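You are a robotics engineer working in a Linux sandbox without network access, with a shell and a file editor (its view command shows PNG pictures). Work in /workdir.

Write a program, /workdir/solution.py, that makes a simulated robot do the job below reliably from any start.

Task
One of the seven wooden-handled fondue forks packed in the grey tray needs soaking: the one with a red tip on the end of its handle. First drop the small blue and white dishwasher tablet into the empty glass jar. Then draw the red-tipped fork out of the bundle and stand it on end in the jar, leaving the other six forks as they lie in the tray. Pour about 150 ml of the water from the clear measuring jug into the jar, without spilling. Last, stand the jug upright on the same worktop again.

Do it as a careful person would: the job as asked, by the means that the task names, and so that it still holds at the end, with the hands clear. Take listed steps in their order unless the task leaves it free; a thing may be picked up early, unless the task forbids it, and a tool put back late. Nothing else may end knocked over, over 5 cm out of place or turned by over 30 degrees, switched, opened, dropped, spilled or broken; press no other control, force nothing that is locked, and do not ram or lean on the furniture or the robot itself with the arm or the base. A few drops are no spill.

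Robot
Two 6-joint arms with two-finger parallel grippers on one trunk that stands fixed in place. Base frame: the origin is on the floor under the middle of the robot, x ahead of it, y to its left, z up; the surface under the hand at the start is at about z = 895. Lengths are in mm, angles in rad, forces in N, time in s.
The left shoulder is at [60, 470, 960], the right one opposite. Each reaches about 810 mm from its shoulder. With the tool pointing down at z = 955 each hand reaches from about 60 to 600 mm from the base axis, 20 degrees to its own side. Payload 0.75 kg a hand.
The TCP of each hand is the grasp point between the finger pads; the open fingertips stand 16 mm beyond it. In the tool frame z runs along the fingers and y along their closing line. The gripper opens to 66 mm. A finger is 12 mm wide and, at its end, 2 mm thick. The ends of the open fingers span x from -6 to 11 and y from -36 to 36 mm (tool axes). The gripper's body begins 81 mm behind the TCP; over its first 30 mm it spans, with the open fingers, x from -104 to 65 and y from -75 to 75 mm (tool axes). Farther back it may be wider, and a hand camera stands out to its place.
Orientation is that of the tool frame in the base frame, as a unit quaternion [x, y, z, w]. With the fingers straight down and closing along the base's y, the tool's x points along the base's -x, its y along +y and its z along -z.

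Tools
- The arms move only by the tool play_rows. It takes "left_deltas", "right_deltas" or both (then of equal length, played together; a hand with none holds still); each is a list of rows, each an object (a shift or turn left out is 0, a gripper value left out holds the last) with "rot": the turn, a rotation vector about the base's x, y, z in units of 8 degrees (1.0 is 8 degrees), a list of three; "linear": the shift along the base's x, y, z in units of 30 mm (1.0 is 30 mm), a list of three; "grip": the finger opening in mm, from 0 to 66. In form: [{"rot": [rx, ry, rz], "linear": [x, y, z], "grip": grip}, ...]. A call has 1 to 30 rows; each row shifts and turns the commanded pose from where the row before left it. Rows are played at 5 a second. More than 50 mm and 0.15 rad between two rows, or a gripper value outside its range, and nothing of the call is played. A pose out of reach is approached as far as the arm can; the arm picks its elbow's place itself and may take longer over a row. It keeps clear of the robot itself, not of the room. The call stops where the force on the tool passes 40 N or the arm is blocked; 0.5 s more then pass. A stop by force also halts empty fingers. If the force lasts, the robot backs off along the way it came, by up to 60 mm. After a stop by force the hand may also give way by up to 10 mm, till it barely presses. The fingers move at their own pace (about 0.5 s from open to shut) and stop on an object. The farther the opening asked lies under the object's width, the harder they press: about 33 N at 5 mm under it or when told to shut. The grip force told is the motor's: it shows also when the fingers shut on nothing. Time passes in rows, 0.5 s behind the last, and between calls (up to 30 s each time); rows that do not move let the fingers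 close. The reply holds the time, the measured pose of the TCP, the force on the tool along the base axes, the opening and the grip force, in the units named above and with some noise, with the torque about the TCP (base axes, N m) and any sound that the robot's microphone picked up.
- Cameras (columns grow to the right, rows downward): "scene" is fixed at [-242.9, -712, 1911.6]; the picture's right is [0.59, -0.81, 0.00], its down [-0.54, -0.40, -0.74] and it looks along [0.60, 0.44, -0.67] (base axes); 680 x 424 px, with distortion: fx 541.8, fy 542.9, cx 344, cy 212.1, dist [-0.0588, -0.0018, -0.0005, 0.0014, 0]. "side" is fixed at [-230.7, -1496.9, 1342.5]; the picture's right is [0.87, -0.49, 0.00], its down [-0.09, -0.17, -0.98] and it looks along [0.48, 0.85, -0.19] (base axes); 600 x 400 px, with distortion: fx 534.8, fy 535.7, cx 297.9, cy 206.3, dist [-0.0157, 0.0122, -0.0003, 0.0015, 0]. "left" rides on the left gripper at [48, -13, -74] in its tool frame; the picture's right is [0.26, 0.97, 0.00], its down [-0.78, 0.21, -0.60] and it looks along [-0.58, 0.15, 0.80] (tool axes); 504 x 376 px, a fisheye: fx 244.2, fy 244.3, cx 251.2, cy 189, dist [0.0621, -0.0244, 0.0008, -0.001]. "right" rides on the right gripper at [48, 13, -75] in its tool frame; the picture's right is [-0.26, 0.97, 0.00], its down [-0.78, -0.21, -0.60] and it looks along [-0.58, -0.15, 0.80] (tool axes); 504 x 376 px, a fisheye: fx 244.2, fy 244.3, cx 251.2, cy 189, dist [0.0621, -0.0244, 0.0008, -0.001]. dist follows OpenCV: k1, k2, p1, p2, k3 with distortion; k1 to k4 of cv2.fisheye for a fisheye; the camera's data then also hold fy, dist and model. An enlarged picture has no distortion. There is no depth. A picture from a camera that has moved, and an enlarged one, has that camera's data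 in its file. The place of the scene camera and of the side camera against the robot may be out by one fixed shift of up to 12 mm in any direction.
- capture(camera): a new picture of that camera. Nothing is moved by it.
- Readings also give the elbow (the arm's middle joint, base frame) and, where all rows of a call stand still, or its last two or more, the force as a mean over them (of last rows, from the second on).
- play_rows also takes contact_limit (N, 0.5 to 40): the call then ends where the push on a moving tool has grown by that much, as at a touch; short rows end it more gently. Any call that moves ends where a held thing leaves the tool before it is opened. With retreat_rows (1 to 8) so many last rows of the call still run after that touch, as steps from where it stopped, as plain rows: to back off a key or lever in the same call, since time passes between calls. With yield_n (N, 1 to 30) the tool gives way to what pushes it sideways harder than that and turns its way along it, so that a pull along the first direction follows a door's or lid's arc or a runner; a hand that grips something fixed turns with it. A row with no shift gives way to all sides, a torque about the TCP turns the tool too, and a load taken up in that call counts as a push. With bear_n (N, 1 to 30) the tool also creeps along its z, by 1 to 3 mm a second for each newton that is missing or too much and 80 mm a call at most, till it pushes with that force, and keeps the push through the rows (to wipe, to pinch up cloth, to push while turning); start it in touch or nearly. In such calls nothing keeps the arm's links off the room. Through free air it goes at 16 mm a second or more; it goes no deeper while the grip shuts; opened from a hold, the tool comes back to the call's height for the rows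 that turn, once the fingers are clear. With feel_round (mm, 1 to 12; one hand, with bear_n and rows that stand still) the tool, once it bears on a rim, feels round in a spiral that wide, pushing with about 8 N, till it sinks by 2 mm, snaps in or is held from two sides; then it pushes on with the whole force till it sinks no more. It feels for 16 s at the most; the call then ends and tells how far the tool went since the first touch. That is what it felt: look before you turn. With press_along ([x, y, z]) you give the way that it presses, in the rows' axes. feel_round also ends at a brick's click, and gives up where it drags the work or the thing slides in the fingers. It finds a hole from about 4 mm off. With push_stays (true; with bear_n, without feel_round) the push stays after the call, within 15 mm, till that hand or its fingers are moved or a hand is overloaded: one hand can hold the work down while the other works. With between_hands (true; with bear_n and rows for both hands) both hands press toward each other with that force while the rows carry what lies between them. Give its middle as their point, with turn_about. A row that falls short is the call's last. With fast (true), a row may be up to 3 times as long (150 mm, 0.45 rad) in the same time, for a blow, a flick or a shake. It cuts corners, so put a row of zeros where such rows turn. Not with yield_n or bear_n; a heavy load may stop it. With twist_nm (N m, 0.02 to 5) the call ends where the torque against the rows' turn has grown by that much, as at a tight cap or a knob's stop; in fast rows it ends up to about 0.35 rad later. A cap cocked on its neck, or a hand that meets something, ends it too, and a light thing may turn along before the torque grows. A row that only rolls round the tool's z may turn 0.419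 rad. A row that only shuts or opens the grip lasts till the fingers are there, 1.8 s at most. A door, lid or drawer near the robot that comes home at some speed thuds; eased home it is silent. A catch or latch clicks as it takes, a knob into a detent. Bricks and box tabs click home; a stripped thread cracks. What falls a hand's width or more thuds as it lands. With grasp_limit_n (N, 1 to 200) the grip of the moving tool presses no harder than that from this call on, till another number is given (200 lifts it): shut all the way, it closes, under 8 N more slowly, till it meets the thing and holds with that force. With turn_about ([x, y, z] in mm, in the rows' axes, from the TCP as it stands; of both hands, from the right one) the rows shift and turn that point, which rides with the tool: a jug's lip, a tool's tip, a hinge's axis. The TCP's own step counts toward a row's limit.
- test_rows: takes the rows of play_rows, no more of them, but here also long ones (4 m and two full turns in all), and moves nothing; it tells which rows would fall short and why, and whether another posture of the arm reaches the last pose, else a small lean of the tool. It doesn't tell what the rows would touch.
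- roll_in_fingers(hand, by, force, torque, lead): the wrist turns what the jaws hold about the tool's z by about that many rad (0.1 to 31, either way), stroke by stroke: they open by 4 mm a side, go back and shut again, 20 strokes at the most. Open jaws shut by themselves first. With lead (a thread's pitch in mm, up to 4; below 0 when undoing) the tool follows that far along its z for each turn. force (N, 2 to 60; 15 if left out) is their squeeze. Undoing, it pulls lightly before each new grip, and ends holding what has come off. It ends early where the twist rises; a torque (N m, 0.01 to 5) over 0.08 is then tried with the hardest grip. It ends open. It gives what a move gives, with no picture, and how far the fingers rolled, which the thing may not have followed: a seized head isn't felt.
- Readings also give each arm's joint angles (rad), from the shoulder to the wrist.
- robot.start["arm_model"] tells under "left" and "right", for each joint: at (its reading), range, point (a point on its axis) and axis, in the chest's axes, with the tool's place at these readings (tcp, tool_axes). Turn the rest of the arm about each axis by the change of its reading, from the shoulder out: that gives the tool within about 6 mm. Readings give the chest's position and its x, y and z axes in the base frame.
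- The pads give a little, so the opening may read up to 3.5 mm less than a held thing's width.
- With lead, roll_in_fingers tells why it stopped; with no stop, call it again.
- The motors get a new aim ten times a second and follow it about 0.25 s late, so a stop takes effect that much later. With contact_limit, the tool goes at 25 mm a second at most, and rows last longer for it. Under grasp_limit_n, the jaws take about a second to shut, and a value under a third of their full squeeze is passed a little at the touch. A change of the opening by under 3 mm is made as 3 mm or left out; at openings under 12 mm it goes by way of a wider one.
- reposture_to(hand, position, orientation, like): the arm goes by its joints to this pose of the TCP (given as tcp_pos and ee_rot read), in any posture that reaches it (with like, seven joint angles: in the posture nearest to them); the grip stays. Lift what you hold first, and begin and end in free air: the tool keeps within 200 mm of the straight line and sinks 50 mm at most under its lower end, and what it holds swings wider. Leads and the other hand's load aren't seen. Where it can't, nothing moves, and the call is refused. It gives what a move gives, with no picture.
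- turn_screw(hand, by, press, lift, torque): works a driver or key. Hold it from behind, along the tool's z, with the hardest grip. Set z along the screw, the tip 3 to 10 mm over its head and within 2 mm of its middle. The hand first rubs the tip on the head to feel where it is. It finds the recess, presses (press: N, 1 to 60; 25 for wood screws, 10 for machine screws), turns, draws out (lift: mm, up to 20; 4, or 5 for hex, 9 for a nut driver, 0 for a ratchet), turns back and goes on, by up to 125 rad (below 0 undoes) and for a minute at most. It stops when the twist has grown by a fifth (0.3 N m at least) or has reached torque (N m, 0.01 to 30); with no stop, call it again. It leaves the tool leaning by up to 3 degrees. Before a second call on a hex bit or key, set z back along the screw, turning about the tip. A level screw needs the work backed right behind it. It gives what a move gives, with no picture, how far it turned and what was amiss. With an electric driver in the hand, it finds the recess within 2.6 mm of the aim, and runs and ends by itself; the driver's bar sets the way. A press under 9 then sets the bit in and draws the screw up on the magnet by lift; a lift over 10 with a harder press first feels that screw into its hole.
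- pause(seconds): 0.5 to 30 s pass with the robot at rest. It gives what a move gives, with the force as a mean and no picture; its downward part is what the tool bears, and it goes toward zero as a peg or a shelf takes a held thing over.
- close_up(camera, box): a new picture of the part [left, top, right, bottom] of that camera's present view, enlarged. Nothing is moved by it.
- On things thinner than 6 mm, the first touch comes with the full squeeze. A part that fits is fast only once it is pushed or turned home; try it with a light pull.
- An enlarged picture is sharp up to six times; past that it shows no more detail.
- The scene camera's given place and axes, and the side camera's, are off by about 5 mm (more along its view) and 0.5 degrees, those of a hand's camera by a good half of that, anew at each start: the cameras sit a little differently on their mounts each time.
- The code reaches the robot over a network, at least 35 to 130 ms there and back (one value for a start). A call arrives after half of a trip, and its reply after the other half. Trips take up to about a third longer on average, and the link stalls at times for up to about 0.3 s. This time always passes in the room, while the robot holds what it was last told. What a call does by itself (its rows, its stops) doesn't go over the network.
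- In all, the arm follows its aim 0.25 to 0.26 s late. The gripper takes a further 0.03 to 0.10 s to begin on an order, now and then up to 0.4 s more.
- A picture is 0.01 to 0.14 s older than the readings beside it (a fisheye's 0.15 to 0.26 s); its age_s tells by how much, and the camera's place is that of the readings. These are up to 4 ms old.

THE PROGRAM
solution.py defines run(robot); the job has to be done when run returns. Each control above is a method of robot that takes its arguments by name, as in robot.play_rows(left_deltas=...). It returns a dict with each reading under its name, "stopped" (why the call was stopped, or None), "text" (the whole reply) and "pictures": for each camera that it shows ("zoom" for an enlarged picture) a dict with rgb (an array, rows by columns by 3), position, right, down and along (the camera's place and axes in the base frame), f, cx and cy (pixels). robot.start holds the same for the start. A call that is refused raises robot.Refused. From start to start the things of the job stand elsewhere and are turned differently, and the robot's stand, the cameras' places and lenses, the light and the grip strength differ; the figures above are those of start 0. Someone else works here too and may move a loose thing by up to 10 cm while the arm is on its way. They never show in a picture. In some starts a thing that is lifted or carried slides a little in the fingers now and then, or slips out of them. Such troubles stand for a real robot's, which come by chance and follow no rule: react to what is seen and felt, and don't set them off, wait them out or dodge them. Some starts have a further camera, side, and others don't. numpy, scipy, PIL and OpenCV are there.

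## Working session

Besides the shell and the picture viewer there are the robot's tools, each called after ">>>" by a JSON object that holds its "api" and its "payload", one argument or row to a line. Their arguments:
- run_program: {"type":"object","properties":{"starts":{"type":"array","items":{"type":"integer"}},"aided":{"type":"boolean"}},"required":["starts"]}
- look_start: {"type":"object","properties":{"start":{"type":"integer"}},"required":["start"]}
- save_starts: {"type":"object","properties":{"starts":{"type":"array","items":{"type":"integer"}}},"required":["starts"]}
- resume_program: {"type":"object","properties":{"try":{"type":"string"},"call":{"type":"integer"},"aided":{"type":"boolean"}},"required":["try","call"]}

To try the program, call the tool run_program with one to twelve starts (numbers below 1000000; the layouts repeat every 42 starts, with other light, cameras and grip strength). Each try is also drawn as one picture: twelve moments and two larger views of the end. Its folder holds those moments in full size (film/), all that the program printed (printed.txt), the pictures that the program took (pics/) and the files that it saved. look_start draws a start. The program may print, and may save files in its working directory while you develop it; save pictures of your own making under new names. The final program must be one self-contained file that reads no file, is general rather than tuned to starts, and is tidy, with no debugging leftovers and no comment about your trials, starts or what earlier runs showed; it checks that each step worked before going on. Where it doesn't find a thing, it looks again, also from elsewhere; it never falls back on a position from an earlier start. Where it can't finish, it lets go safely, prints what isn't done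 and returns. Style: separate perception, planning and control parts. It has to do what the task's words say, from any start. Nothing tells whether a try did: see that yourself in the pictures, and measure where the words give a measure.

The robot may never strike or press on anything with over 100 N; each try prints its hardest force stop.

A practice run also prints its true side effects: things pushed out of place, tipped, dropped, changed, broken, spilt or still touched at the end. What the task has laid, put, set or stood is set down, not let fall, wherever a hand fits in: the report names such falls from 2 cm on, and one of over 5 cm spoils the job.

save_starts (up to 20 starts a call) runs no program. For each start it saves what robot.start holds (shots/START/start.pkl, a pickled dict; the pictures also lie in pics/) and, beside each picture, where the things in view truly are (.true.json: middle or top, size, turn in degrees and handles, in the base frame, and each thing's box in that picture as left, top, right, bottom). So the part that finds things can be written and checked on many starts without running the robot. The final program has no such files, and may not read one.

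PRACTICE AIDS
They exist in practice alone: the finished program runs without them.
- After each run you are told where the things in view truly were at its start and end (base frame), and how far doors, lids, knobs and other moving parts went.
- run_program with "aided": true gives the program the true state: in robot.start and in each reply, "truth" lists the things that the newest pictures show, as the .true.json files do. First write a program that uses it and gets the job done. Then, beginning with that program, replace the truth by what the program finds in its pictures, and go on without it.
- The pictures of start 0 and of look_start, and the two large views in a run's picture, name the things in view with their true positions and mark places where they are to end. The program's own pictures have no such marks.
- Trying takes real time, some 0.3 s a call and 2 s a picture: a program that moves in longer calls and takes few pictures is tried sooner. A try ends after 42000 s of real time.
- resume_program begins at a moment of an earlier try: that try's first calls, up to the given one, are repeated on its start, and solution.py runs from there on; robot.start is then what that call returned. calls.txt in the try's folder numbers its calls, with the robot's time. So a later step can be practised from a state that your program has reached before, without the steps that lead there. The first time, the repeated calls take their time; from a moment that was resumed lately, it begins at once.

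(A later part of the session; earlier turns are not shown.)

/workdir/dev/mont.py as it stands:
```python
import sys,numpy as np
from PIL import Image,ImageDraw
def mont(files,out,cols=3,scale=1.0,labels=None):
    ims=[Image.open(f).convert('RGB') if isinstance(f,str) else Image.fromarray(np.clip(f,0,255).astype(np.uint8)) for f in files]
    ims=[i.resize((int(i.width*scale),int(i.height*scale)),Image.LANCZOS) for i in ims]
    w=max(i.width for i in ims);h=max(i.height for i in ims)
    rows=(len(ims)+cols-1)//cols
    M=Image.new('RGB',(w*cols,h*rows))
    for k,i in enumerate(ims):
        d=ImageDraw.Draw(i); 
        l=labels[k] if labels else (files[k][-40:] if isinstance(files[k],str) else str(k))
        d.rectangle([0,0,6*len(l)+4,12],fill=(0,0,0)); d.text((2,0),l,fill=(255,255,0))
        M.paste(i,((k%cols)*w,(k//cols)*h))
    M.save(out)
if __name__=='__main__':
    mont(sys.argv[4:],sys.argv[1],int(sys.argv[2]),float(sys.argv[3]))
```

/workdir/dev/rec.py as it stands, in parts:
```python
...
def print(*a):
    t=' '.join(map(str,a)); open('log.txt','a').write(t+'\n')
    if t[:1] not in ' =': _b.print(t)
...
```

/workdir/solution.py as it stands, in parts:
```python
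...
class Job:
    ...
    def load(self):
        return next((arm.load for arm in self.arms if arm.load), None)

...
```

View /workdir/out/jars_final.png

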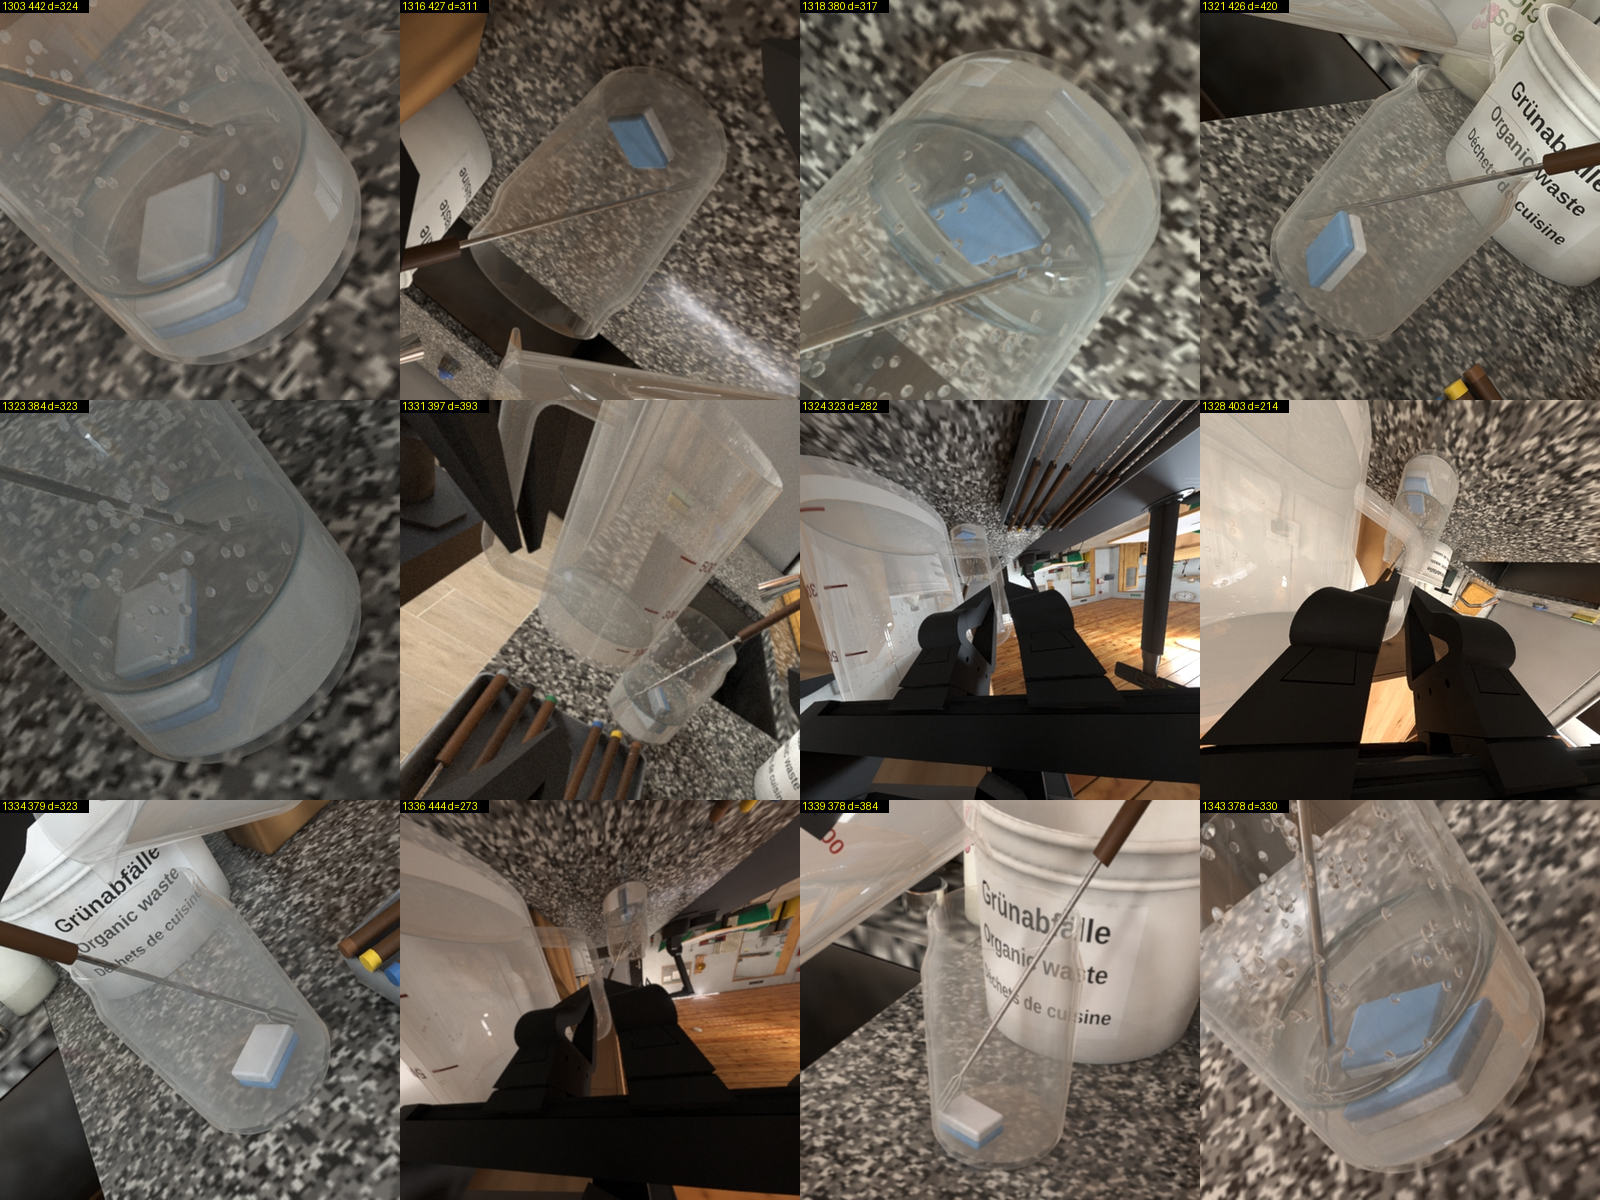

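```bash
cd /workdir && export OMP_NUM_THREADS=1 && sed -n 1025,1080p solution.py && cat > /tmp/jars.py <<'EOF'
import glob,sys,json,os
sys.path.insert(0,'dev')
from mont import mont
from PIL import Image
import numpy as np
jar={1303:(499,21),1316:(485,11),1318:(373,139),1321:(390,230),1323:(340,-58),1331:(490,223),1324:(465,52),1328:(520,46),1334:(393,129),1336:(434,25),1339:(527,147),1343:(422,269)}
runs=sorted(glob.glob('runs/056_*'))+sorted(glob.glob('runs/057_*'))
ims=[];labs=[]
for r in runs:
    s=int(r.split('start')[1]); c=np.array([*jar[s],920.])
    best=None
    for f in sorted(glob.glob(r+'/pics/*_zoom.json')):
        j=json.load(open(f))
        p=np.array(j['position']); d=c-p; n=np.linalg.norm(d)
        z=d@np.array(j['along'])
        if z<=0 or n>600: continue
        u=j['cx']+j['f']*(d@np.array(j['right']))/z; v=j['cy']+j['f']*(d@np.array(j['down']))/z
        w,h=Image.open(f[:-5]+'.png').size
        span=88*j['f']/z/max(w,h)
        if abs(u-w/2)<0.45*w and abs(v-h/2)<0.45*h and span>0.5: best=(f,n)
    f,n=best
    im=Image.open(f[:-5]+'.png').convert('RGB'); k=400/max(im.size)
    ims.append(np.array(im.resize((int(im.width*k),int(im.height*k)),Image.LANCZOS))); labs.append(f'{s} {os.path.basename(f)[:3]} d={n:.0f}')
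print(labs)
mont(ims,'out/jars_final2.png',4,1.0,labs)
EOF
python3 /tmp/jars.py
```

```text
def jug_bore(height):
    return 39 + 5 * np.asarray(height) / JUG_HEIGHT


def jug_volume(level):
    return np.interp(level, JUG_SLICES + 0.25, np.cumsum(np.pi * jug_bore(JUG_SLICES) ** 2 * 0.5e-3))


def brim_tilt(volume):
    """The tilt at which so much water in the jug just reaches its lip."""
    tilts, r = np.arange(88, 4, -1) * DEG, jug_bore(JUG_SLICES)
    chord = np.clip((jug_bore(JUG_HEIGHT) - (JUG_HEIGHT - JUG_SLICES) / np.tan(tilts)[:, None]) / r, -1, 1)
    kept = (r ** 2 * (np.arccos(chord) - chord * np.sqrt(1 - chord ** 2))).sum(1) * 0.5e-3
    return np.interp(volume, kept, tilts)


def wall_picture(camera, vessel, bore, heights, half):
    """The near inside wall of a vessel, unrolled: brightness by height and bearing."""
    eye = apply(inverse(vessel), camera.position)
    angles = np.arctan2(eye[1], eye[0]) + np.linspace(-half, half, 101)
    pixels = camera.project(apply(vessel, ring(bore(heights)[:, None], heights[:, None], angles)))
    return np.log(sample(camera.rgb, pixels).mean(-1) + 10)


def jug_levels(jug, cameras):
    """The level in the standing jug, where its wall turns darker upward, from each picture that shows it."""
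    heights, levels = np.arange(10, 125, 0.5), []
    for camera in cameras:
        if not camera.sees(camera.project(apply(jug, jug_body_outline(apply(inverse(jug), camera.position))))).all():
            continue
        T, evidence = fit_thing(jug_body_outline, jug, [camera], (1, 1, 0), 0, (3, 2))
        wall = wall_picture(camera, T, jug_bore, heights, 50 * DEG)
        step = np.median(-ndimage.gaussian_filter1d(wall, 2, axis=0, order=1), 1)
        if evidence > SURE and step.max() > 0.008:
            def surface(numbers, _):
                return apply(T, strokes(ring(jug_bore(numbers[0]), numbers[0], np.linspace(0, 2 * np.pi, 37))))
            levels.append(fit_outline(surface, [camera], [heights[np.argmax(step)]], [2], (2, 1.5), 2.0)[0][0])
    return levels


def jar_volume(jar, cameras):
    """The water in the jar, which shows as a pale band on the near wall from the floor up; None if no picture tells."""
    heights, bands = np.arange(-8, 60, 0.25), []
    for camera in cameras:
        eye = apply(inverse(jar), camera.position)
        if camera.shows(apply(jar, facing_arc(eye, JAR_BORE, 20, 45 * DEG).mean(1))).all():
            wall = wall_picture(camera, jar, lambda h: np.full_like(h, JAR_BORE), heights, 45 * DEG)
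            step = np.median(ndimage.gaussian_filter1d(wall, 3, axis=0, order=1), 1)
            rise = step * (heights < 11)
            edges = np.flatnonzero((rise == ndimage.maximum_filter1d(rise, 13)) & (rise >= 0.4 * rise.max()))
            floor, level = edges[-1], np.argmin(step * (heights > 15))  # of two edges, the lower is the jar's foot
            bands.append((min(step[floor], -step[level]), heights[level] - heights[floor]))
    contrast, depth = max(bands, default=(0, 0))
    return (np.pi * JAR_BORE ** 2 * depth - TABLET_SIZE.prod()) / 1000 if contrast > 0.008 else None


['1303 442 d=341', '1316 440 d=327', '1318 380 d=334', '1321 448 d=435', '1323 384 d=339', '1331 392 d=409', '1324 309 d=342', '1328 389 d=404', '1334 393 d=339', '1336 430 d=333', '1339 390 d=400', '1343 378 d=347']
```

View /workdir/out/jars_final2.png

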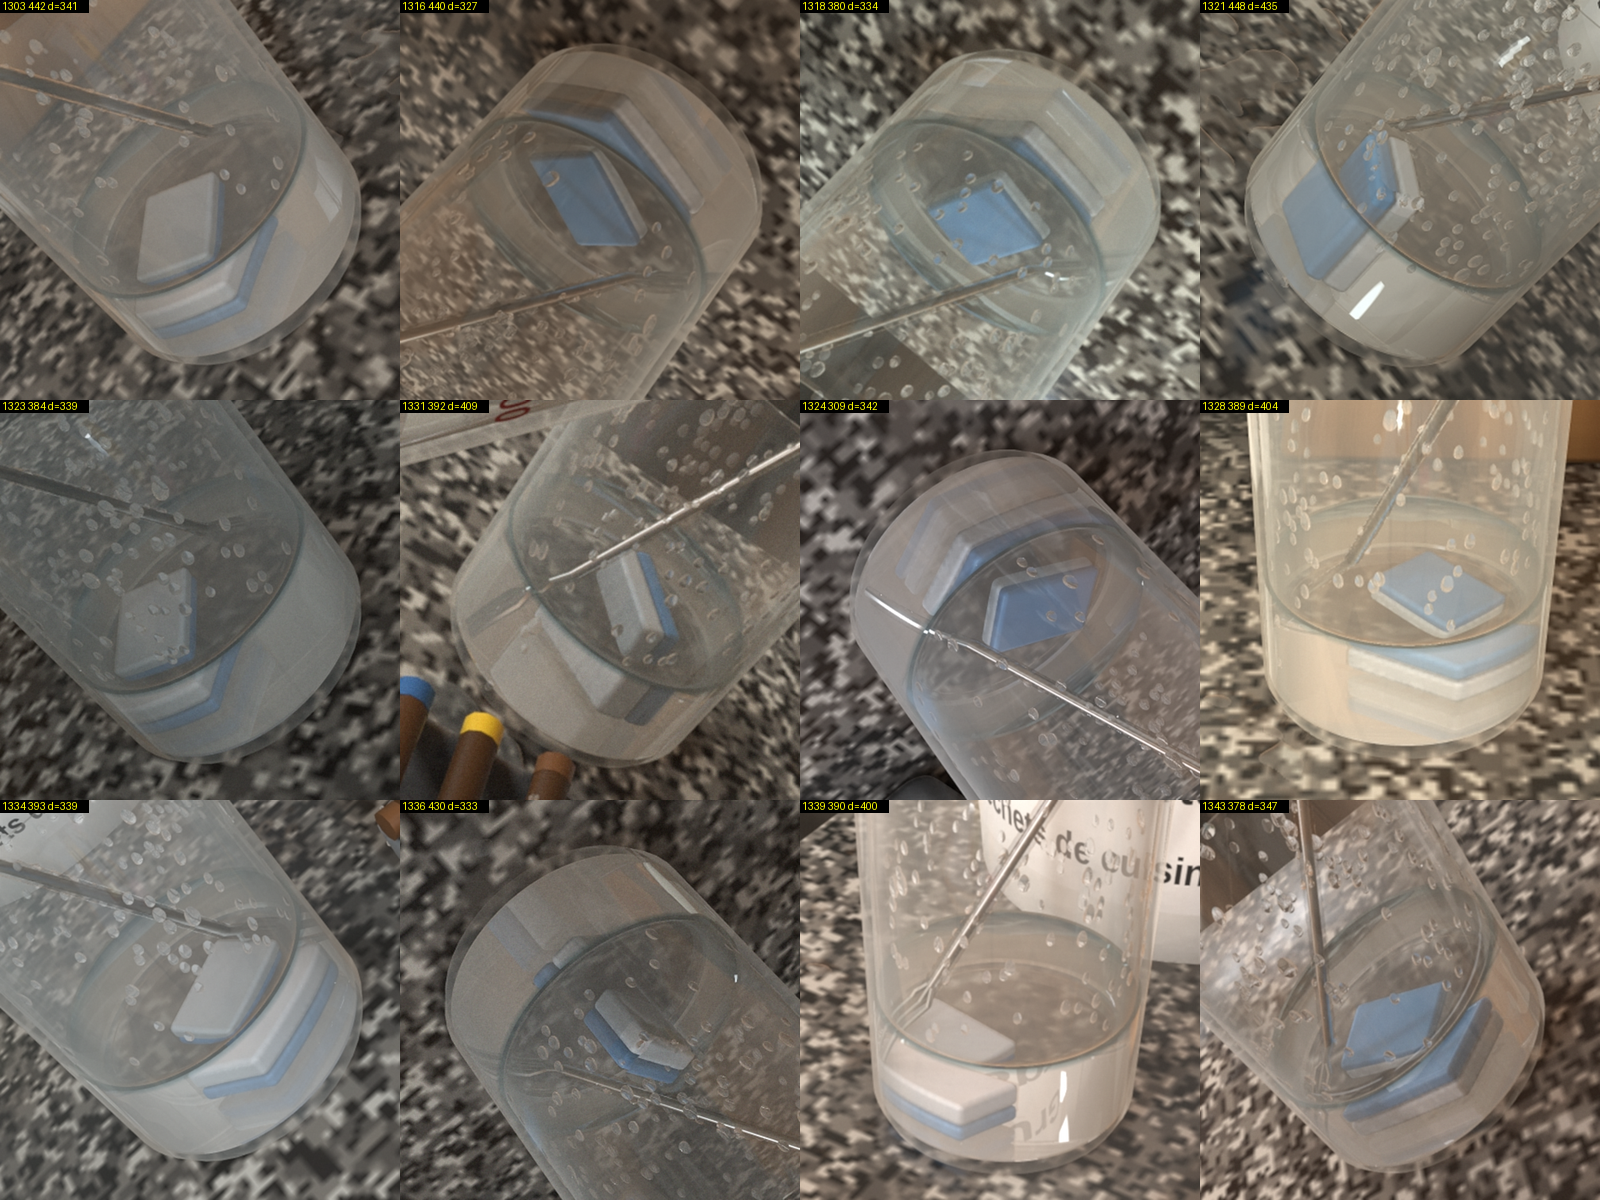

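```bash
cd /workdir && export OMP_NUM_THREADS=1 && ls runs/056_start1321/pics | grep png | tail -32 | tr '\n' ' '; echo; sed -n 345,411p runs/056_start1331/calls.txt | tr '\n' ';'; python3 dev/mont.py out/p1321.png 2 0.8 runs/056_start1321/pics/448_zoom.png runs/056_start1321/pics/447_*.png runs/056_start1328/pics/389_zoom.png; python3 dev/mont.py out/p1331.png 3 0.75 runs/056_start1331/pics/396_right.png runs/056_start1331/pics/397_zoom.png runs/056_start1331/pics/403_left.png runs/056_start1331/pics/404_zoom.png runs/056_start1331/pics/422_zoom.png runs/056_start1331/film/11_*.png
```

```text
421_zoom.png 422_zoom.png 425_right.png 426_zoom.png 427_zoom.png 429_right.png 431_zoom.png 432_zoom.png 439_right.png 440_zoom.png 441_zoom.png 447_right.png 448_zoom.png 449_zoom.png 452_right.png 453_zoom.png 454_zoom.png 462_left.png 463_zoom.png 464_zoom.png 482_zoom.png 483_zoom.png 484_zoom.png 485_zoom.png 488_right.png 491_right.png 494_right.png 497_right.png 502_left.png 506_left.png 509_left.png 512_left.png 
345 582.8 s play_rows;346 585.6 s play_rows;347 588.2 s pause;348 590.3 s play_rows;349 592.4 s pause;350 593.5 s pause;351 593.6 s capture;352 594.1 s close_up;353 594.2 s close_up;354 598.7 s play_rows;355 599.8 s pause;356 599.9 s capture;357 600.3 s close_up;358 600.4 s close_up;359 606.8 s play_rows;360 611.5 s play_rows;361 612.6 s pause;362 612.7 s capture;363 612.8 s close_up;364 613.0 s close_up;365 615.2 s play_rows;366 616.2 s play_rows;367 617.5 s play_rows;368 618.5 s play_rows;369 619.5 s play_rows;370 620.5 s play_rows;371 621.5 s play_rows;372 622.6 s play_rows;373 624.2 s play_rows;374 625.3 s play_rows;375 627.5 s play_rows;376 629.5 s play_rows;377 635.4 s play_rows;378 640.8 s play_rows;379 642.0 s play_rows;380 642.1 s close_up;381 642.2 s close_up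;382 642.4 s close_up;383 642.5 s close_up;384 642.6 s close_up;385 642.7 s close_up;386 646.8 s play_rows;387 647.9 s pause;388 648.0 s capture;389 650.6 s play_rows;390 651.7 s pause;391 651.8 s capture;392 655.1 s play_rows;393 656.2 s pause;394 656.3 s capture;395 659.9 s play_rows;396 661.0 s pause;397 661.1 s capture;398 667.3 s play_rows;399 671.1 s play_rows;400 672.2 s pause;401 672.4 s capture;402 674.9 s play_rows;403 676.0 s pause;404 676.1 s capture;405 679.5 s play_rows;406 680.6 s pause;407 680.7 s capture;408 684.2 s play_rows;409 685.3 s pause;410 685.4 s capture;411 691.6 s play_rows;Traceback (most recent call last):
  File "/workdir/dev/mont.py", line 16, in <module>
    mont(sys.argv[4:],sys.argv[1],int(sys.argv[2]),float(sys.argv[3]))
    ~~~~^^^^^^^^^^^^^^^^^^^^^^^^^^^^^^^^^^^^^^^^^^^^^^^^^^^^^^^^^^^^^^
  File "/workdir/dev/mont.py", line 4, in mont
    ims=[Image.open(f).convert('RGB') if isinstance(f,str) else Image.fromarray(np.clip(f,0,255).astype(np.uint8)) for f in files]
         ~~~~~~~~~~^^^
    fp = builtins.open(filename, "rb")
FileNotFoundError: [Errno 2] No such file or directory: 'runs/056_start1328/pics/389_zoom.png'
```

View /workdir/out/p1321.png

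```text
The path /workdir/out/p1321.png does not exist. Please provide a valid path.
```

View /workdir/out/p1331.png

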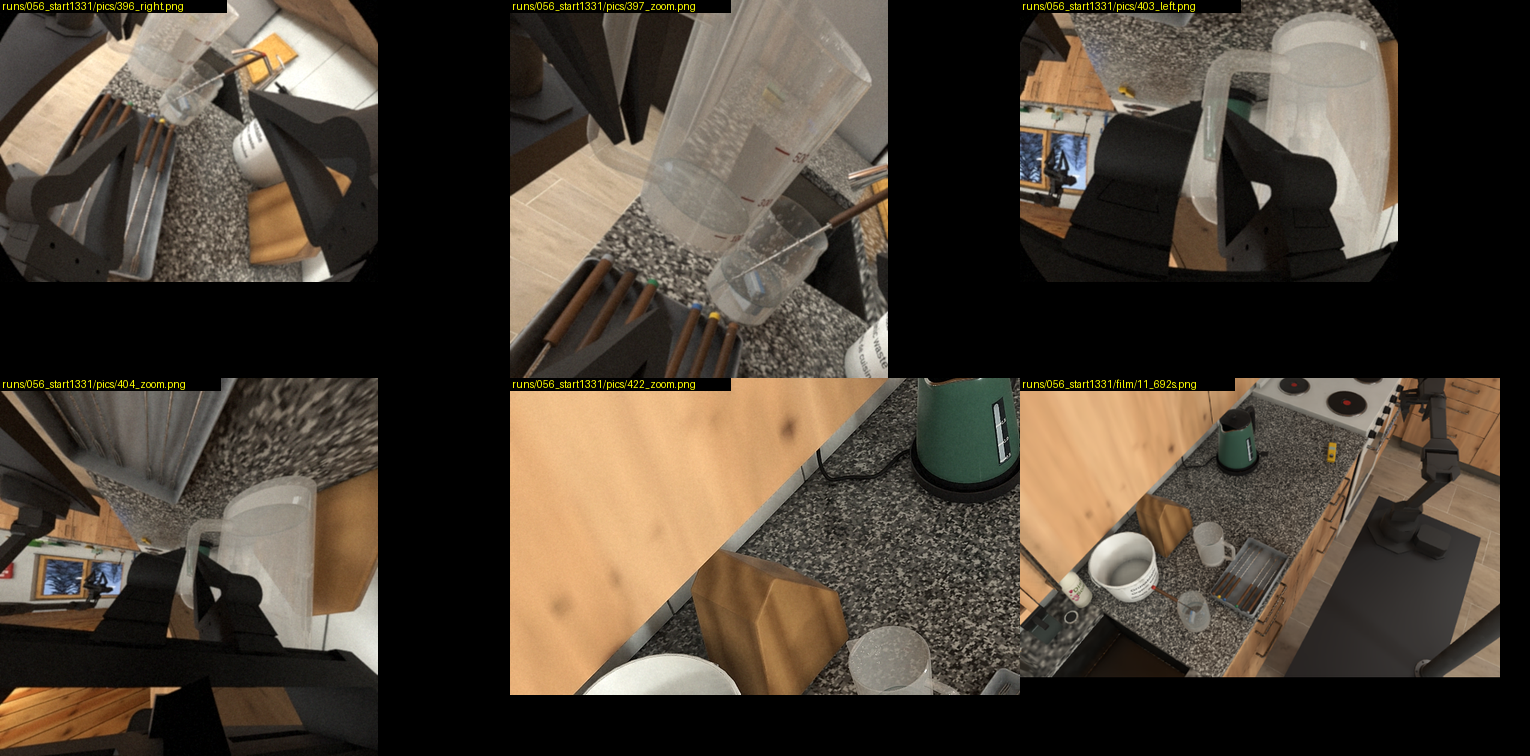

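```bash
cd /workdir && export OMP_NUM_THREADS=1 && python3 dev/mont.py out/p1321.png 3 1.0 runs/056_start1321/pics/440_zoom.png runs/056_start1321/pics/448_zoom.png runs/056_start1321/pics/449_zoom.png runs/056_start1321/pics/453_zoom.png runs/056_start1321/pics/426_zoom.png runs/057_start1328/pics/389_zoom.png
```

```text
(no output)
```

View /workdir/out/p1321.png

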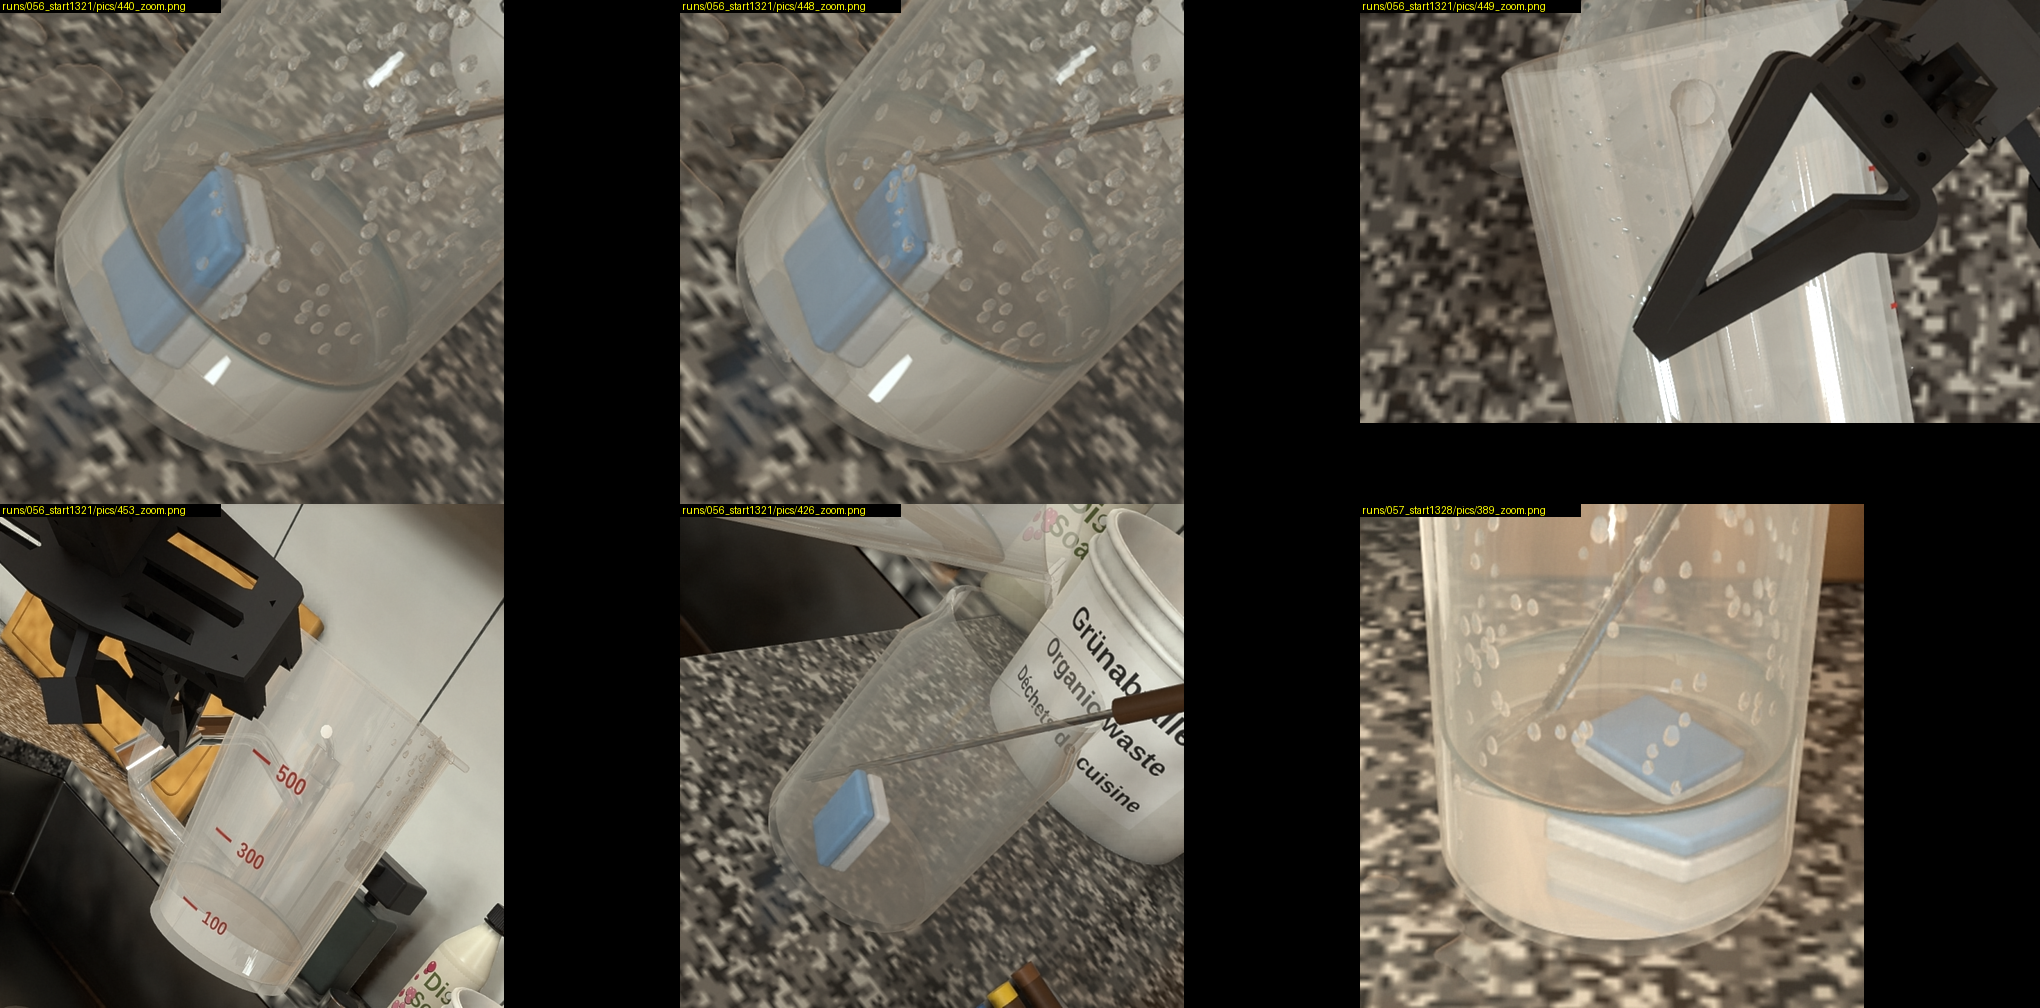

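```bash
cd /workdir
grep -n -i -E "DBG|trial|start [0-9]|run [0-9]|truth|open\(|pickle|\.save\(|imwrite" solution.py; cmp solution.py out/solution_056.py && echo same
```

```text
same
```

>>> {"api": "run_program", "payload": {
  "starts": [1344,1346,1347,1348,1349,1350]
}}

```text
start 1344: the program ran to its end; ended at 677 s after 398 calls; force stops 0; side effects: none; picture: runs/058_start1344/film.png
truly, at the start (base frame, mm): dishwasher tablet middle [302.0, 86.0, 902.0], turned 83.0 degrees; empty jar middle [394.0, 157.0, 957.0], turned -179.0 degrees; fondue fork middle [370.0, -170.0, 916.0], turned -90.0 degrees; empty jar top [394.0, 157.0, 901.0], turned -179.0 degrees; measuring jug middle [599.0, -163.0, 965.0], turned -165.0 degrees; right worktop top [480.0, -250.0, 895.0], turned -90.0 degrees; fondue fork middle [349.0, -170.0, 916.0], turned -90.0 degrees; fondue fork middle [391.0, -170.0, 916.0], turned -90.0 degrees; thermometer button middle [366.0, -582.0, 917.0], slid to -0.0 (shut 0.0, open 5.0); probe thermometer middle [402.0, -681.0, 904.0], turned -160.0 degrees; kettle switch middle [603.0, -438.0, 933.0], turned to 0.0 degrees (shut 0.0, open 14.0); fork tray middle [370.0, -173.0, 910.0], turned 0.0 degrees; kettle lid middle [701.0, -385.0, 1110.0], turned to -0.0 degrees (shut 0.0, open 82.0); top utensil drawer middle [495.0, -505.0, 796.0], slid to 0.0 (shut 0.0, open 410.0); fondue fork middle [307.0, -170.0, 916.0], turned -90.0 degrees; fondue fork middle [328.0, -170.0, 916.0], turned -90.0 degrees
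truly, at the end (base frame, mm): dishwasher tablet middle [393.0, 165.0, 908.0], turned -115.0 degrees; empty jar middle [394.0, 157.0, 957.0], turned -179.0 degrees; fondue fork middle [372.0, 166.0, 1012.0], turned -26.0 degrees; empty jar top [394.0, 157.0, 901.0], turned -179.0 degrees; measuring jug middle [566.0, -116.0, 965.0], turned 153.0 degrees; right worktop top [480.0, -250.0, 895.0], turned -90.0 degrees; fondue fork middle [349.0, -170.0, 916.0], turned -90.0 degrees; fondue fork middle [391.0, -170.0, 916.0], turned -90.0 degrees; thermometer button middle [366.0, -582.0, 917.0], slid to -0.0 (shut 0.0, open 5.0); probe thermometer middle [402.0, -681.0, 904.0], turned -160.0 degrees; cooker front left knob middle [280.0, -870.0, 857.0], turned to 180.0 degrees (shut 180.0, open 0.0); cooker back left knob middle [280.0, -974.0, 857.0], turned to 180.0 degrees (shut 180.0, open 0.0)
truly, parts that move: thermometer button slides from 0 (shut) to 5 (open) mm: -0 at the start, -0 to -0 on the way, -0 at the end; kettle switch turns from 0 (shut) to 14 (open) degrees: 0 at the start, 0 to 0 on the way, 0 at the end; kettle lid turns from 0 (shut) to 82 (open) degrees: -0 at the start, -0 to -0 on the way, -0 at the end; top utensil drawer slides from 0 (shut) to 410 (open) mm: 0 at the start, 0 to 0 on the way, 0 at the end; cooker front left knob turns from 180 (shut) to 0 (open) degrees: 180 at the start, 180 to 180 on the way, 180 at the end; cooker back left knob turns from 180 (shut) to 0 (open) degrees: 180 at the start, 180 to 180 on the way, 180 at the end; tap spout turns from -25 (shut) to 55 (open) degrees: 0 at the start, 0 to 0 on the way, 0 at the end; top cutlery drawer slides from 0 (shut) to 410 (open) mm: 0 at the start, 0 to 0 on the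 way, 0 at the end
Done: the tablet and the fork are in the jar, with about 142 ml of water.

start 1346: the program ran to its end; ended at 1034 s after 578 calls; force stops 0; side effects: none; picture: runs/058_start1346/film.png
truly, at the start (base frame, mm): dishwasher tablet middle [264.0, -87.0, 902.0], turned 115.0 degrees; empty jar middle [298.0, 22.0, 957.0], turned -61.0 degrees; fondue fork middle [320.0, -283.0, 916.0], turned -90.0 degrees; empty jar top [298.0, 22.0, 901.0], turned -61.0 degrees; measuring jug middle [601.0, -225.0, 965.0], turned -174.0 degrees; right worktop top [430.0, -350.0, 895.0], turned -90.0 degrees; fondue fork middle [299.0, -283.0, 916.0], turned -90.0 degrees; fondue fork middle [341.0, -283.0, 916.0], turned -90.0 degrees; fondue fork middle [278.0, -283.0, 916.0], turned -90.0 degrees; fondue fork middle [257.0, -283.0, 916.0], turned -90.0 degrees; fondue fork middle [362.0, -283.0, 916.0], turned -90.0 degrees; fondue fork middle [383.0, -283.0, 916.0], turned -90.0 degrees; fork tray middle [320.0, -286.0, 910.0], turned 0.0 degrees; tap spout middle [605.0, 590.0, 1033.0], turned to 0.0 degrees (shut -25.0, open 55.0); kettle lid middle [651.0, -485.0, 1110.0], turned to -0.0 degrees (shut 0.0, open 82.0); kitchen tap lever middle [714.0, 552.0, 1085.0], turned to -0.0 degrees (shut 0.0, open 32.0)
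truly, at the end (base frame, mm): dishwasher tablet middle [279.0, 34.0, 908.0], turned 149.0 degrees; empty jar middle [298.0, 22.0, 957.0], turned -62.0 degrees; fondue fork middle [287.0, 44.0, 1008.0], turned -63.0 degrees; empty jar top [298.0, 22.0, 901.0], turned -62.0 degrees; measuring jug middle [570.0, -248.0, 965.0], turned 66.0 degrees; right worktop top [430.0, -350.0, 895.0], turned -90.0 degrees; fondue fork middle [299.0, -283.0, 916.0], turned -90.0 degrees; fondue fork middle [341.0, -283.0, 916.0], turned -90.0 degrees; thermometer button middle [316.0, -682.0, 917.0], slid to -0.0 (shut 0.0, open 5.0); probe thermometer middle [352.0, -781.0, 904.0], turned -160.0 degrees; cooker front left knob middle [230.0, -970.0, 857.0], turned to 180.0 degrees (shut 180.0, open 0.0)
truly, parts that move: tap spout turns from -25 (shut) to 55 (open) degrees: 0 at the start, 0 to 0 on the way, 0 at the end; kettle lid turns from 0 (shut) to 82 (open) degrees: -0 at the start, -0 to -0 on the way, -0 at the end; kitchen tap lever turns from 0 (shut) to 32 (open) degrees: -0 at the start, -0 to -0 on the way, -0 at the end; thermometer button slides from 0 (shut) to 5 (open) mm: -0 at the start, -0 to -0 on the way, -0 at the end; cooker front left knob turns from 180 (shut) to 0 (open) degrees: 180 at the start, 180 to 180 on the way, 180 at the end; kettle switch turns from 0 (shut) to 14 (open) degrees: 0 at the start, 0 to 0 on the way, 0 at the end; top cutlery drawer slides from 0 (shut) to 410 (open) mm: 0 at the start, 0 to 0 on the way, 0 at the end; soap pump slides from 0 (shut) to 12 (open) mm: -0 at the start, -0 to -0 on the way, -0 at the end
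While pouring the water: the right arm finds no free way.
While pouring the water: the jug has been moved.
Done: the tablet and the fork are in the jar, with about 147 ml of water.

start 1347: the program ran to its end; ended at 779 s after 468 calls; force stops 0; side effects: none; picture: runs/058_start1347/film.png
truly, at the start (base frame, mm): dishwasher tablet middle [297.0, 117.0, 902.0], turned -129.0 degrees; empty jar middle [477.0, 44.0, 957.0], turned -172.0 degrees; fondue fork middle [320.0, -94.0, 916.0], turned -90.0 degrees; empty jar top [477.0, 44.0, 901.0], turned -172.0 degrees; measuring jug middle [481.0, -117.0, 965.0], turned -81.0 degrees; right worktop top [430.0, -300.0, 895.0], turned -90.0 degrees; fondue fork middle [299.0, -94.0, 916.0], turned -90.0 degrees; fondue fork middle [341.0, -94.0, 916.0], turned -90.0 degrees; thermometer button middle [316.0, -632.0, 917.0], slid to -0.0 (shut 0.0, open 5.0); probe thermometer middle [352.0, -731.0, 904.0], turned -160.0 degrees; kettle switch middle [553.0, -488.0, 933.0], turned to 0.0 degrees (shut 0.0, open 14.0); kettle lid middle [651.0, -435.0, 1110.0], turned to -0.0 degrees (shut 0.0, open 82.0); tap spout middle [605.0, 640.0, 1033.0], turned to 0.0 degrees (shut -25.0, open 55.0); kettle middle [650.0, -463.0, 1009.0], turned -90.0 degrees; top utensil drawer middle [445.0, -555.0, 796.0], slid to 0.0 (shut 0.0, open 410.0); kettle base middle [650.0, -432.0, 906.0], turned -90.0 degrees
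truly, at the end (base frame, mm): dishwasher tablet middle [465.0, 44.0, 908.0], turned 162.0 degrees; empty jar middle [477.0, 44.0, 957.0], turned -172.0 degrees; fondue fork middle [468.0, 20.0, 1008.0], turned 68.0 degrees; empty jar top [477.0, 44.0, 901.0], turned -172.0 degrees; measuring jug middle [347.0, 126.0, 965.0], turned -81.0 degrees; right worktop top [430.0, -300.0, 895.0], turned -90.0 degrees; fondue fork middle [298.0, -93.0, 916.0], turned -90.0 degrees; fondue fork middle [342.0, -94.0, 916.0], turned -90.0 degrees; thermometer button middle [316.0, -632.0, 917.0], slid to -0.0 (shut 0.0, open 5.0); probe thermometer middle [352.0, -731.0, 904.0], turned -160.0 degrees; cooker front left knob middle [230.0, -920.0, 857.0], turned to 180.0 degrees (shut 180.0, open 0.0)
truly, parts that move: thermometer button slides from 0 (shut) to 5 (open) mm: -0 at the start, -0 to -0 on the way, -0 at the end; kettle switch turns from 0 (shut) to 14 (open) degrees: 0 at the start, 0 to 0 on the way, 0 at the end; kettle lid turns from 0 (shut) to 82 (open) degrees: -0 at the start, -0 to -0 on the way, -0 at the end; tap spout turns from -25 (shut) to 55 (open) degrees: 0 at the start, 0 to 0 on the way, 0 at the end; top utensil drawer slides from 0 (shut) to 410 (open) mm: 0 at the start, 0 to 0 on the way, 0 at the end; cooker front left knob turns from 180 (shut) to 0 (open) degrees: 180 at the start, 180 to 180 on the way, 180 at the end; kitchen tap lever turns from 0 (shut) to 32 (open) degrees: -0 at the start, -0 to -0 on the way, -0 at the end; top cutlery drawer slides from 0 (shut) to 410 (open) mm: 0 at the start, 0 to 0 on the way, 0 at the end
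Done: the tablet and the fork are in the jar, with about 148 ml of water.

start 1348: the program ran to its end; ended at 558 s after 286 calls; force stops 0; side effects: measuring jug tipped; spilled 221 ml or g; something was spilt; picture: runs/058_start1348/film.png
truly, at the start (base frame, mm): dishwasher tablet middle [314.0, 191.0, 902.0], turned -151.0 degrees; empty jar middle [476.0, 150.0, 957.0], turned -113.0 degrees; fondue fork middle [320.0, 3.0, 916.0], turned -90.0 degrees; empty jar top [476.0, 150.0, 901.0], turned -113.0 degrees; measuring jug middle [501.0, 5.0, 965.0], turned 160.0 degrees; right worktop top [430.0, -300.0, 895.0], turned -90.0 degrees; fondue fork middle [299.0, 3.0, 916.0], turned -90.0 degrees; fondue fork middle [341.0, 3.0, 916.0], turned -90.0 degrees; thermometer button middle [316.0, -632.0, 917.0], slid to -0.0 (shut 0.0, open 5.0); probe thermometer middle [352.0, -731.0, 904.0], turned -160.0 degrees; kettle switch middle [553.0, -488.0, 933.0], turned to 0.0 degrees (shut 0.0, open 14.0); kettle lid middle [651.0, -435.0, 1110.0], turned to -0.0 degrees (shut 0.0, open 82.0); tap spout middle [605.0, 640.0, 1033.0], turned to 0.0 degrees (shut -25.0, open 55.0); kettle middle [650.0, -463.0, 1009.0], turned -90.0 degrees; top utensil drawer middle [445.0, -555.0, 796.0], slid to 0.0 (shut 0.0, open 410.0); kettle base middle [650.0, -432.0, 906.0], turned -90.0 degrees
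truly, at the end (base frame, mm): dishwasher tablet middle [492.0, 149.0, 908.0], turned -112.0 degrees; empty jar middle [476.0, 150.0, 957.0], turned -113.0 degrees; fondue fork middle [491.0, 130.0, 1008.0], turned 127.0 degrees; empty jar top [476.0, 150.0, 901.0], turned -113.0 degrees; measuring jug middle [456.0, -161.0, 929.0], turned 139.0 degrees; right worktop top [430.0, -300.0, 895.0], turned -90.0 degrees; fondue fork middle [282.0, 8.0, 916.0], turned -94.0 degrees; fondue fork middle [324.0, 5.0, 916.0], turned -95.0 degrees; thermometer button middle [316.0, -632.0, 917.0], slid to -0.0 (shut 0.0, open 5.0); probe thermometer middle [352.0, -731.0, 904.0], turned -160.0 degrees; cooker front left knob middle [230.0, -920.0, 857.0], turned to 180.0 degrees (shut 180.0, open 0.0)
truly, parts that move: thermometer button slides from 0 (shut) to 5 (open) mm: -0 at the start, -0 to -0 on the way, -0 at the end; kettle switch turns from 0 (shut) to 14 (open) degrees: 0 at the start, 0 to 0 on the way, 0 at the end; kettle lid turns from 0 (shut) to 82 (open) degrees: -0 at the start, -0 to -0 on the way, -0 at the end; tap spout turns from -25 (shut) to 55 (open) degrees: 0 at the start, 0 to 0 on the way, 0 at the end; top utensil drawer slides from 0 (shut) to 410 (open) mm: 0 at the start, 0 to 0 on the way, 0 at the end; cooker front left knob turns from 180 (shut) to 0 (open) degrees: 180 at the start, 180 to 180 on the way, 180 at the end; kitchen tap lever turns from 0 (shut) to 32 (open) degrees: -0 at the start, -0 to -0 on the way, -0 at the end; top cutlery drawer slides from 0 (shut) to 410 (open) mm: 0 at the start, 0 to 0 on the way, 0 at the end
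While pouring the water: the left arm was stopped in row 8 (left hand): the held thing left the tool; the commanded pose is now the measured one.
Given up: the jar or the jug is nowhere to be seen. Not done: pouring the water.

start 1349: the program ran to its end; ended at 559 s after 333 calls; force stops 0; side effects: none; picture: runs/058_start1349/film.png
truly, at the start (base frame, mm): dishwasher tablet middle [302.0, 8.0, 902.0], turned -87.0 degrees; empty jar middle [440.0, -12.0, 957.0], turned -103.0 degrees; fondue fork middle [370.0, -265.0, 916.0], turned -90.0 degrees; empty jar top [440.0, -12.0, 901.0], turned -103.0 degrees; measuring jug middle [593.0, -184.0, 965.0], turned -9.0 degrees; right worktop top [480.0, -250.0, 895.0], turned -90.0 degrees; fondue fork middle [349.0, -265.0, 916.0], turned -90.0 degrees; fondue fork middle [391.0, -265.0, 916.0], turned -90.0 degrees; thermometer button middle [366.0, -582.0, 917.0], slid to -0.0 (shut 0.0, open 5.0); probe thermometer middle [402.0, -681.0, 904.0], turned -160.0 degrees; fork tray middle [370.0, -268.0, 910.0], turned 0.0 degrees; fondue fork middle [307.0, -265.0, 916.0], turned -90.0 degrees; fondue fork middle [328.0, -265.0, 916.0], turned -90.0 degrees; fondue fork middle [412.0, -265.0, 916.0], turned -90.0 degrees; fondue fork middle [433.0, -265.0, 916.0], turned -90.0 degrees; kettle switch middle [603.0, -438.0, 933.0], turned to 0.0 degrees (shut 0.0, open 14.0)
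truly, at the end (base frame, mm): dishwasher tablet middle [449.0, -29.0, 919.0], turned 28.0 degrees; empty jar middle [440.0, -12.0, 957.0], turned -103.0 degrees; fondue fork middle [464.0, -5.0, 1008.0], turned -164.0 degrees; empty jar top [440.0, -12.0, 901.0], turned -103.0 degrees; measuring jug middle [599.0, -181.0, 965.0], turned -11.0 degrees; right worktop top [480.0, -250.0, 895.0], turned -90.0 degrees; fondue fork middle [349.0, -265.0, 916.0], turned -90.0 degrees; fondue fork middle [391.0, -265.0, 916.0], turned -90.0 degrees; thermometer button middle [366.0, -582.0, 917.0], slid to -0.0 (shut 0.0, open 5.0); probe thermometer middle [402.0, -681.0, 904.0], turned -160.0 degrees; cooker front left knob middle [280.0, -870.0, 857.0], turned to 180.0 degrees (shut 180.0, open 0.0); cooker back left knob middle [280.0, -974.0, 857.0], turned to 180.0 degrees (shut 180.0, open 0.0)
truly, parts that move: thermometer button slides from 0 (shut) to 5 (open) mm: -0 at the start, -0 to -0 on the way, -0 at the end; kettle switch turns from 0 (shut) to 14 (open) degrees: 0 at the start, 0 to 0 on the way, 0 at the end; cooker front left knob turns from 180 (shut) to 0 (open) degrees: 180 at the start, 180 to 180 on the way, 180 at the end; cooker back left knob turns from 180 (shut) to 0 (open) degrees: 180 at the start, 180 to 180 on the way, 180 at the end; tap spout turns from -25 (shut) to 55 (open) degrees: 0 at the start, 0 to 0 on the way, 0 at the end; kettle lid turns from 0 (shut) to 82 (open) degrees: -0 at the start, -0 to -0 on the way, -0 at the end; top cutlery drawer slides from 0 (shut) to 410 (open) mm: 0 at the start, 0 to 0 on the way, 0 at the end; compost bucket handle turns from 0 (shut) to 170 (open) degrees: -0 at the start, -0 to -0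 on the way, -0 at the end
Done: the tablet and the fork are in the jar, with about 142 ml of water.

start 1350: the program ran to its end; ended at 559 s after 323 calls; force stops 0; side effects: none; picture: runs/058_start1350/film.png
truly, at the start (base frame, mm): dishwasher tablet middle [346.0, 57.0, 902.0], turned 30.0 degrees; empty jar middle [451.0, 23.0, 957.0], turned -37.0 degrees; fondue fork middle [320.0, -258.0, 916.0], turned -90.0 degrees; empty jar top [451.0, 23.0, 901.0], turned -37.0 degrees; measuring jug middle [527.0, -181.0, 965.0], turned -88.0 degrees; right worktop top [430.0, -350.0, 895.0], turned -90.0 degrees; fondue fork middle [299.0, -258.0, 916.0], turned -90.0 degrees; fondue fork middle [341.0, -258.0, 916.0], turned -90.0 degrees; fondue fork middle [278.0, -258.0, 916.0], turned -90.0 degrees; fondue fork middle [257.0, -258.0, 916.0], turned -90.0 degrees; fondue fork middle [362.0, -258.0, 916.0], turned -90.0 degrees; fondue fork middle [383.0, -258.0, 916.0], turned -90.0 degrees; fork tray middle [320.0, -261.0, 910.0], turned 0.0 degrees; tap spout middle [605.0, 590.0, 1033.0], turned to 0.0 degrees (shut -25.0, open 55.0); kitchen tap lever middle [714.0, 551.0, 1085.0], turned to -0.0 degrees (shut 0.0, open 32.0); smoked jug middle [586.0, 582.0, 1472.0], turned -90.0 degrees
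truly, at the end (base frame, mm): dishwasher tablet middle [464.0, 25.0, 919.0], turned -149.0 degrees; empty jar middle [451.0, 25.0, 957.0], turned -40.0 degrees; fondue fork middle [475.0, 33.0, 1008.0], turned -161.0 degrees; empty jar top [451.0, 25.0, 901.0], turned -40.0 degrees; measuring jug middle [559.0, -183.0, 965.0], turned -88.0 degrees; right worktop top [430.0, -350.0, 895.0], turned -90.0 degrees; fondue fork middle [299.0, -258.0, 916.0], turned -90.0 degrees; fondue fork middle [341.0, -258.0, 916.0], turned -90.0 degrees; thermometer button middle [316.0, -682.0, 917.0], slid to -0.0 (shut 0.0, open 5.0); probe thermometer middle [352.0, -781.0, 904.0], turned -160.0 degrees; cooker front left knob middle [230.0, -970.0, 857.0], turned to 180.0 degrees (shut 180.0, open 0.0)
truly, parts that move: tap spout turns from -25 (shut) to 55 (open) degrees: 0 at the start, 0 to 0 on the way, 0 at the end; kitchen tap lever turns from 0 (shut) to 32 (open) degrees: -0 at the start, -0 to -0 on the way, -0 at the end; thermometer button slides from 0 (shut) to 5 (open) mm: -0 at the start, -0 to -0 on the way, -0 at the end; cooker front left knob turns from 180 (shut) to 0 (open) degrees: 180 at the start, 180 to 180 on the way, 180 at the end; kettle lid turns from 0 (shut) to 82 (open) degrees: -0 at the start, -0 to -0 on the way, -0 at the end; kettle switch turns from 0 (shut) to 14 (open) degrees: 0 at the start, 0 to 0 on the way, 0 at the end; top cutlery drawer slides from 0 (shut) to 410 (open) mm: 0 at the start, 0 to 0 on the way, 0 at the end; compost bucket handle turns from 0 (shut) to 170 (open) degrees: -0 at the start, -0 to -0 on the way, -0 at the end
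Done: the tablet and the fork are in the jar, with about 147 ml of water.
```

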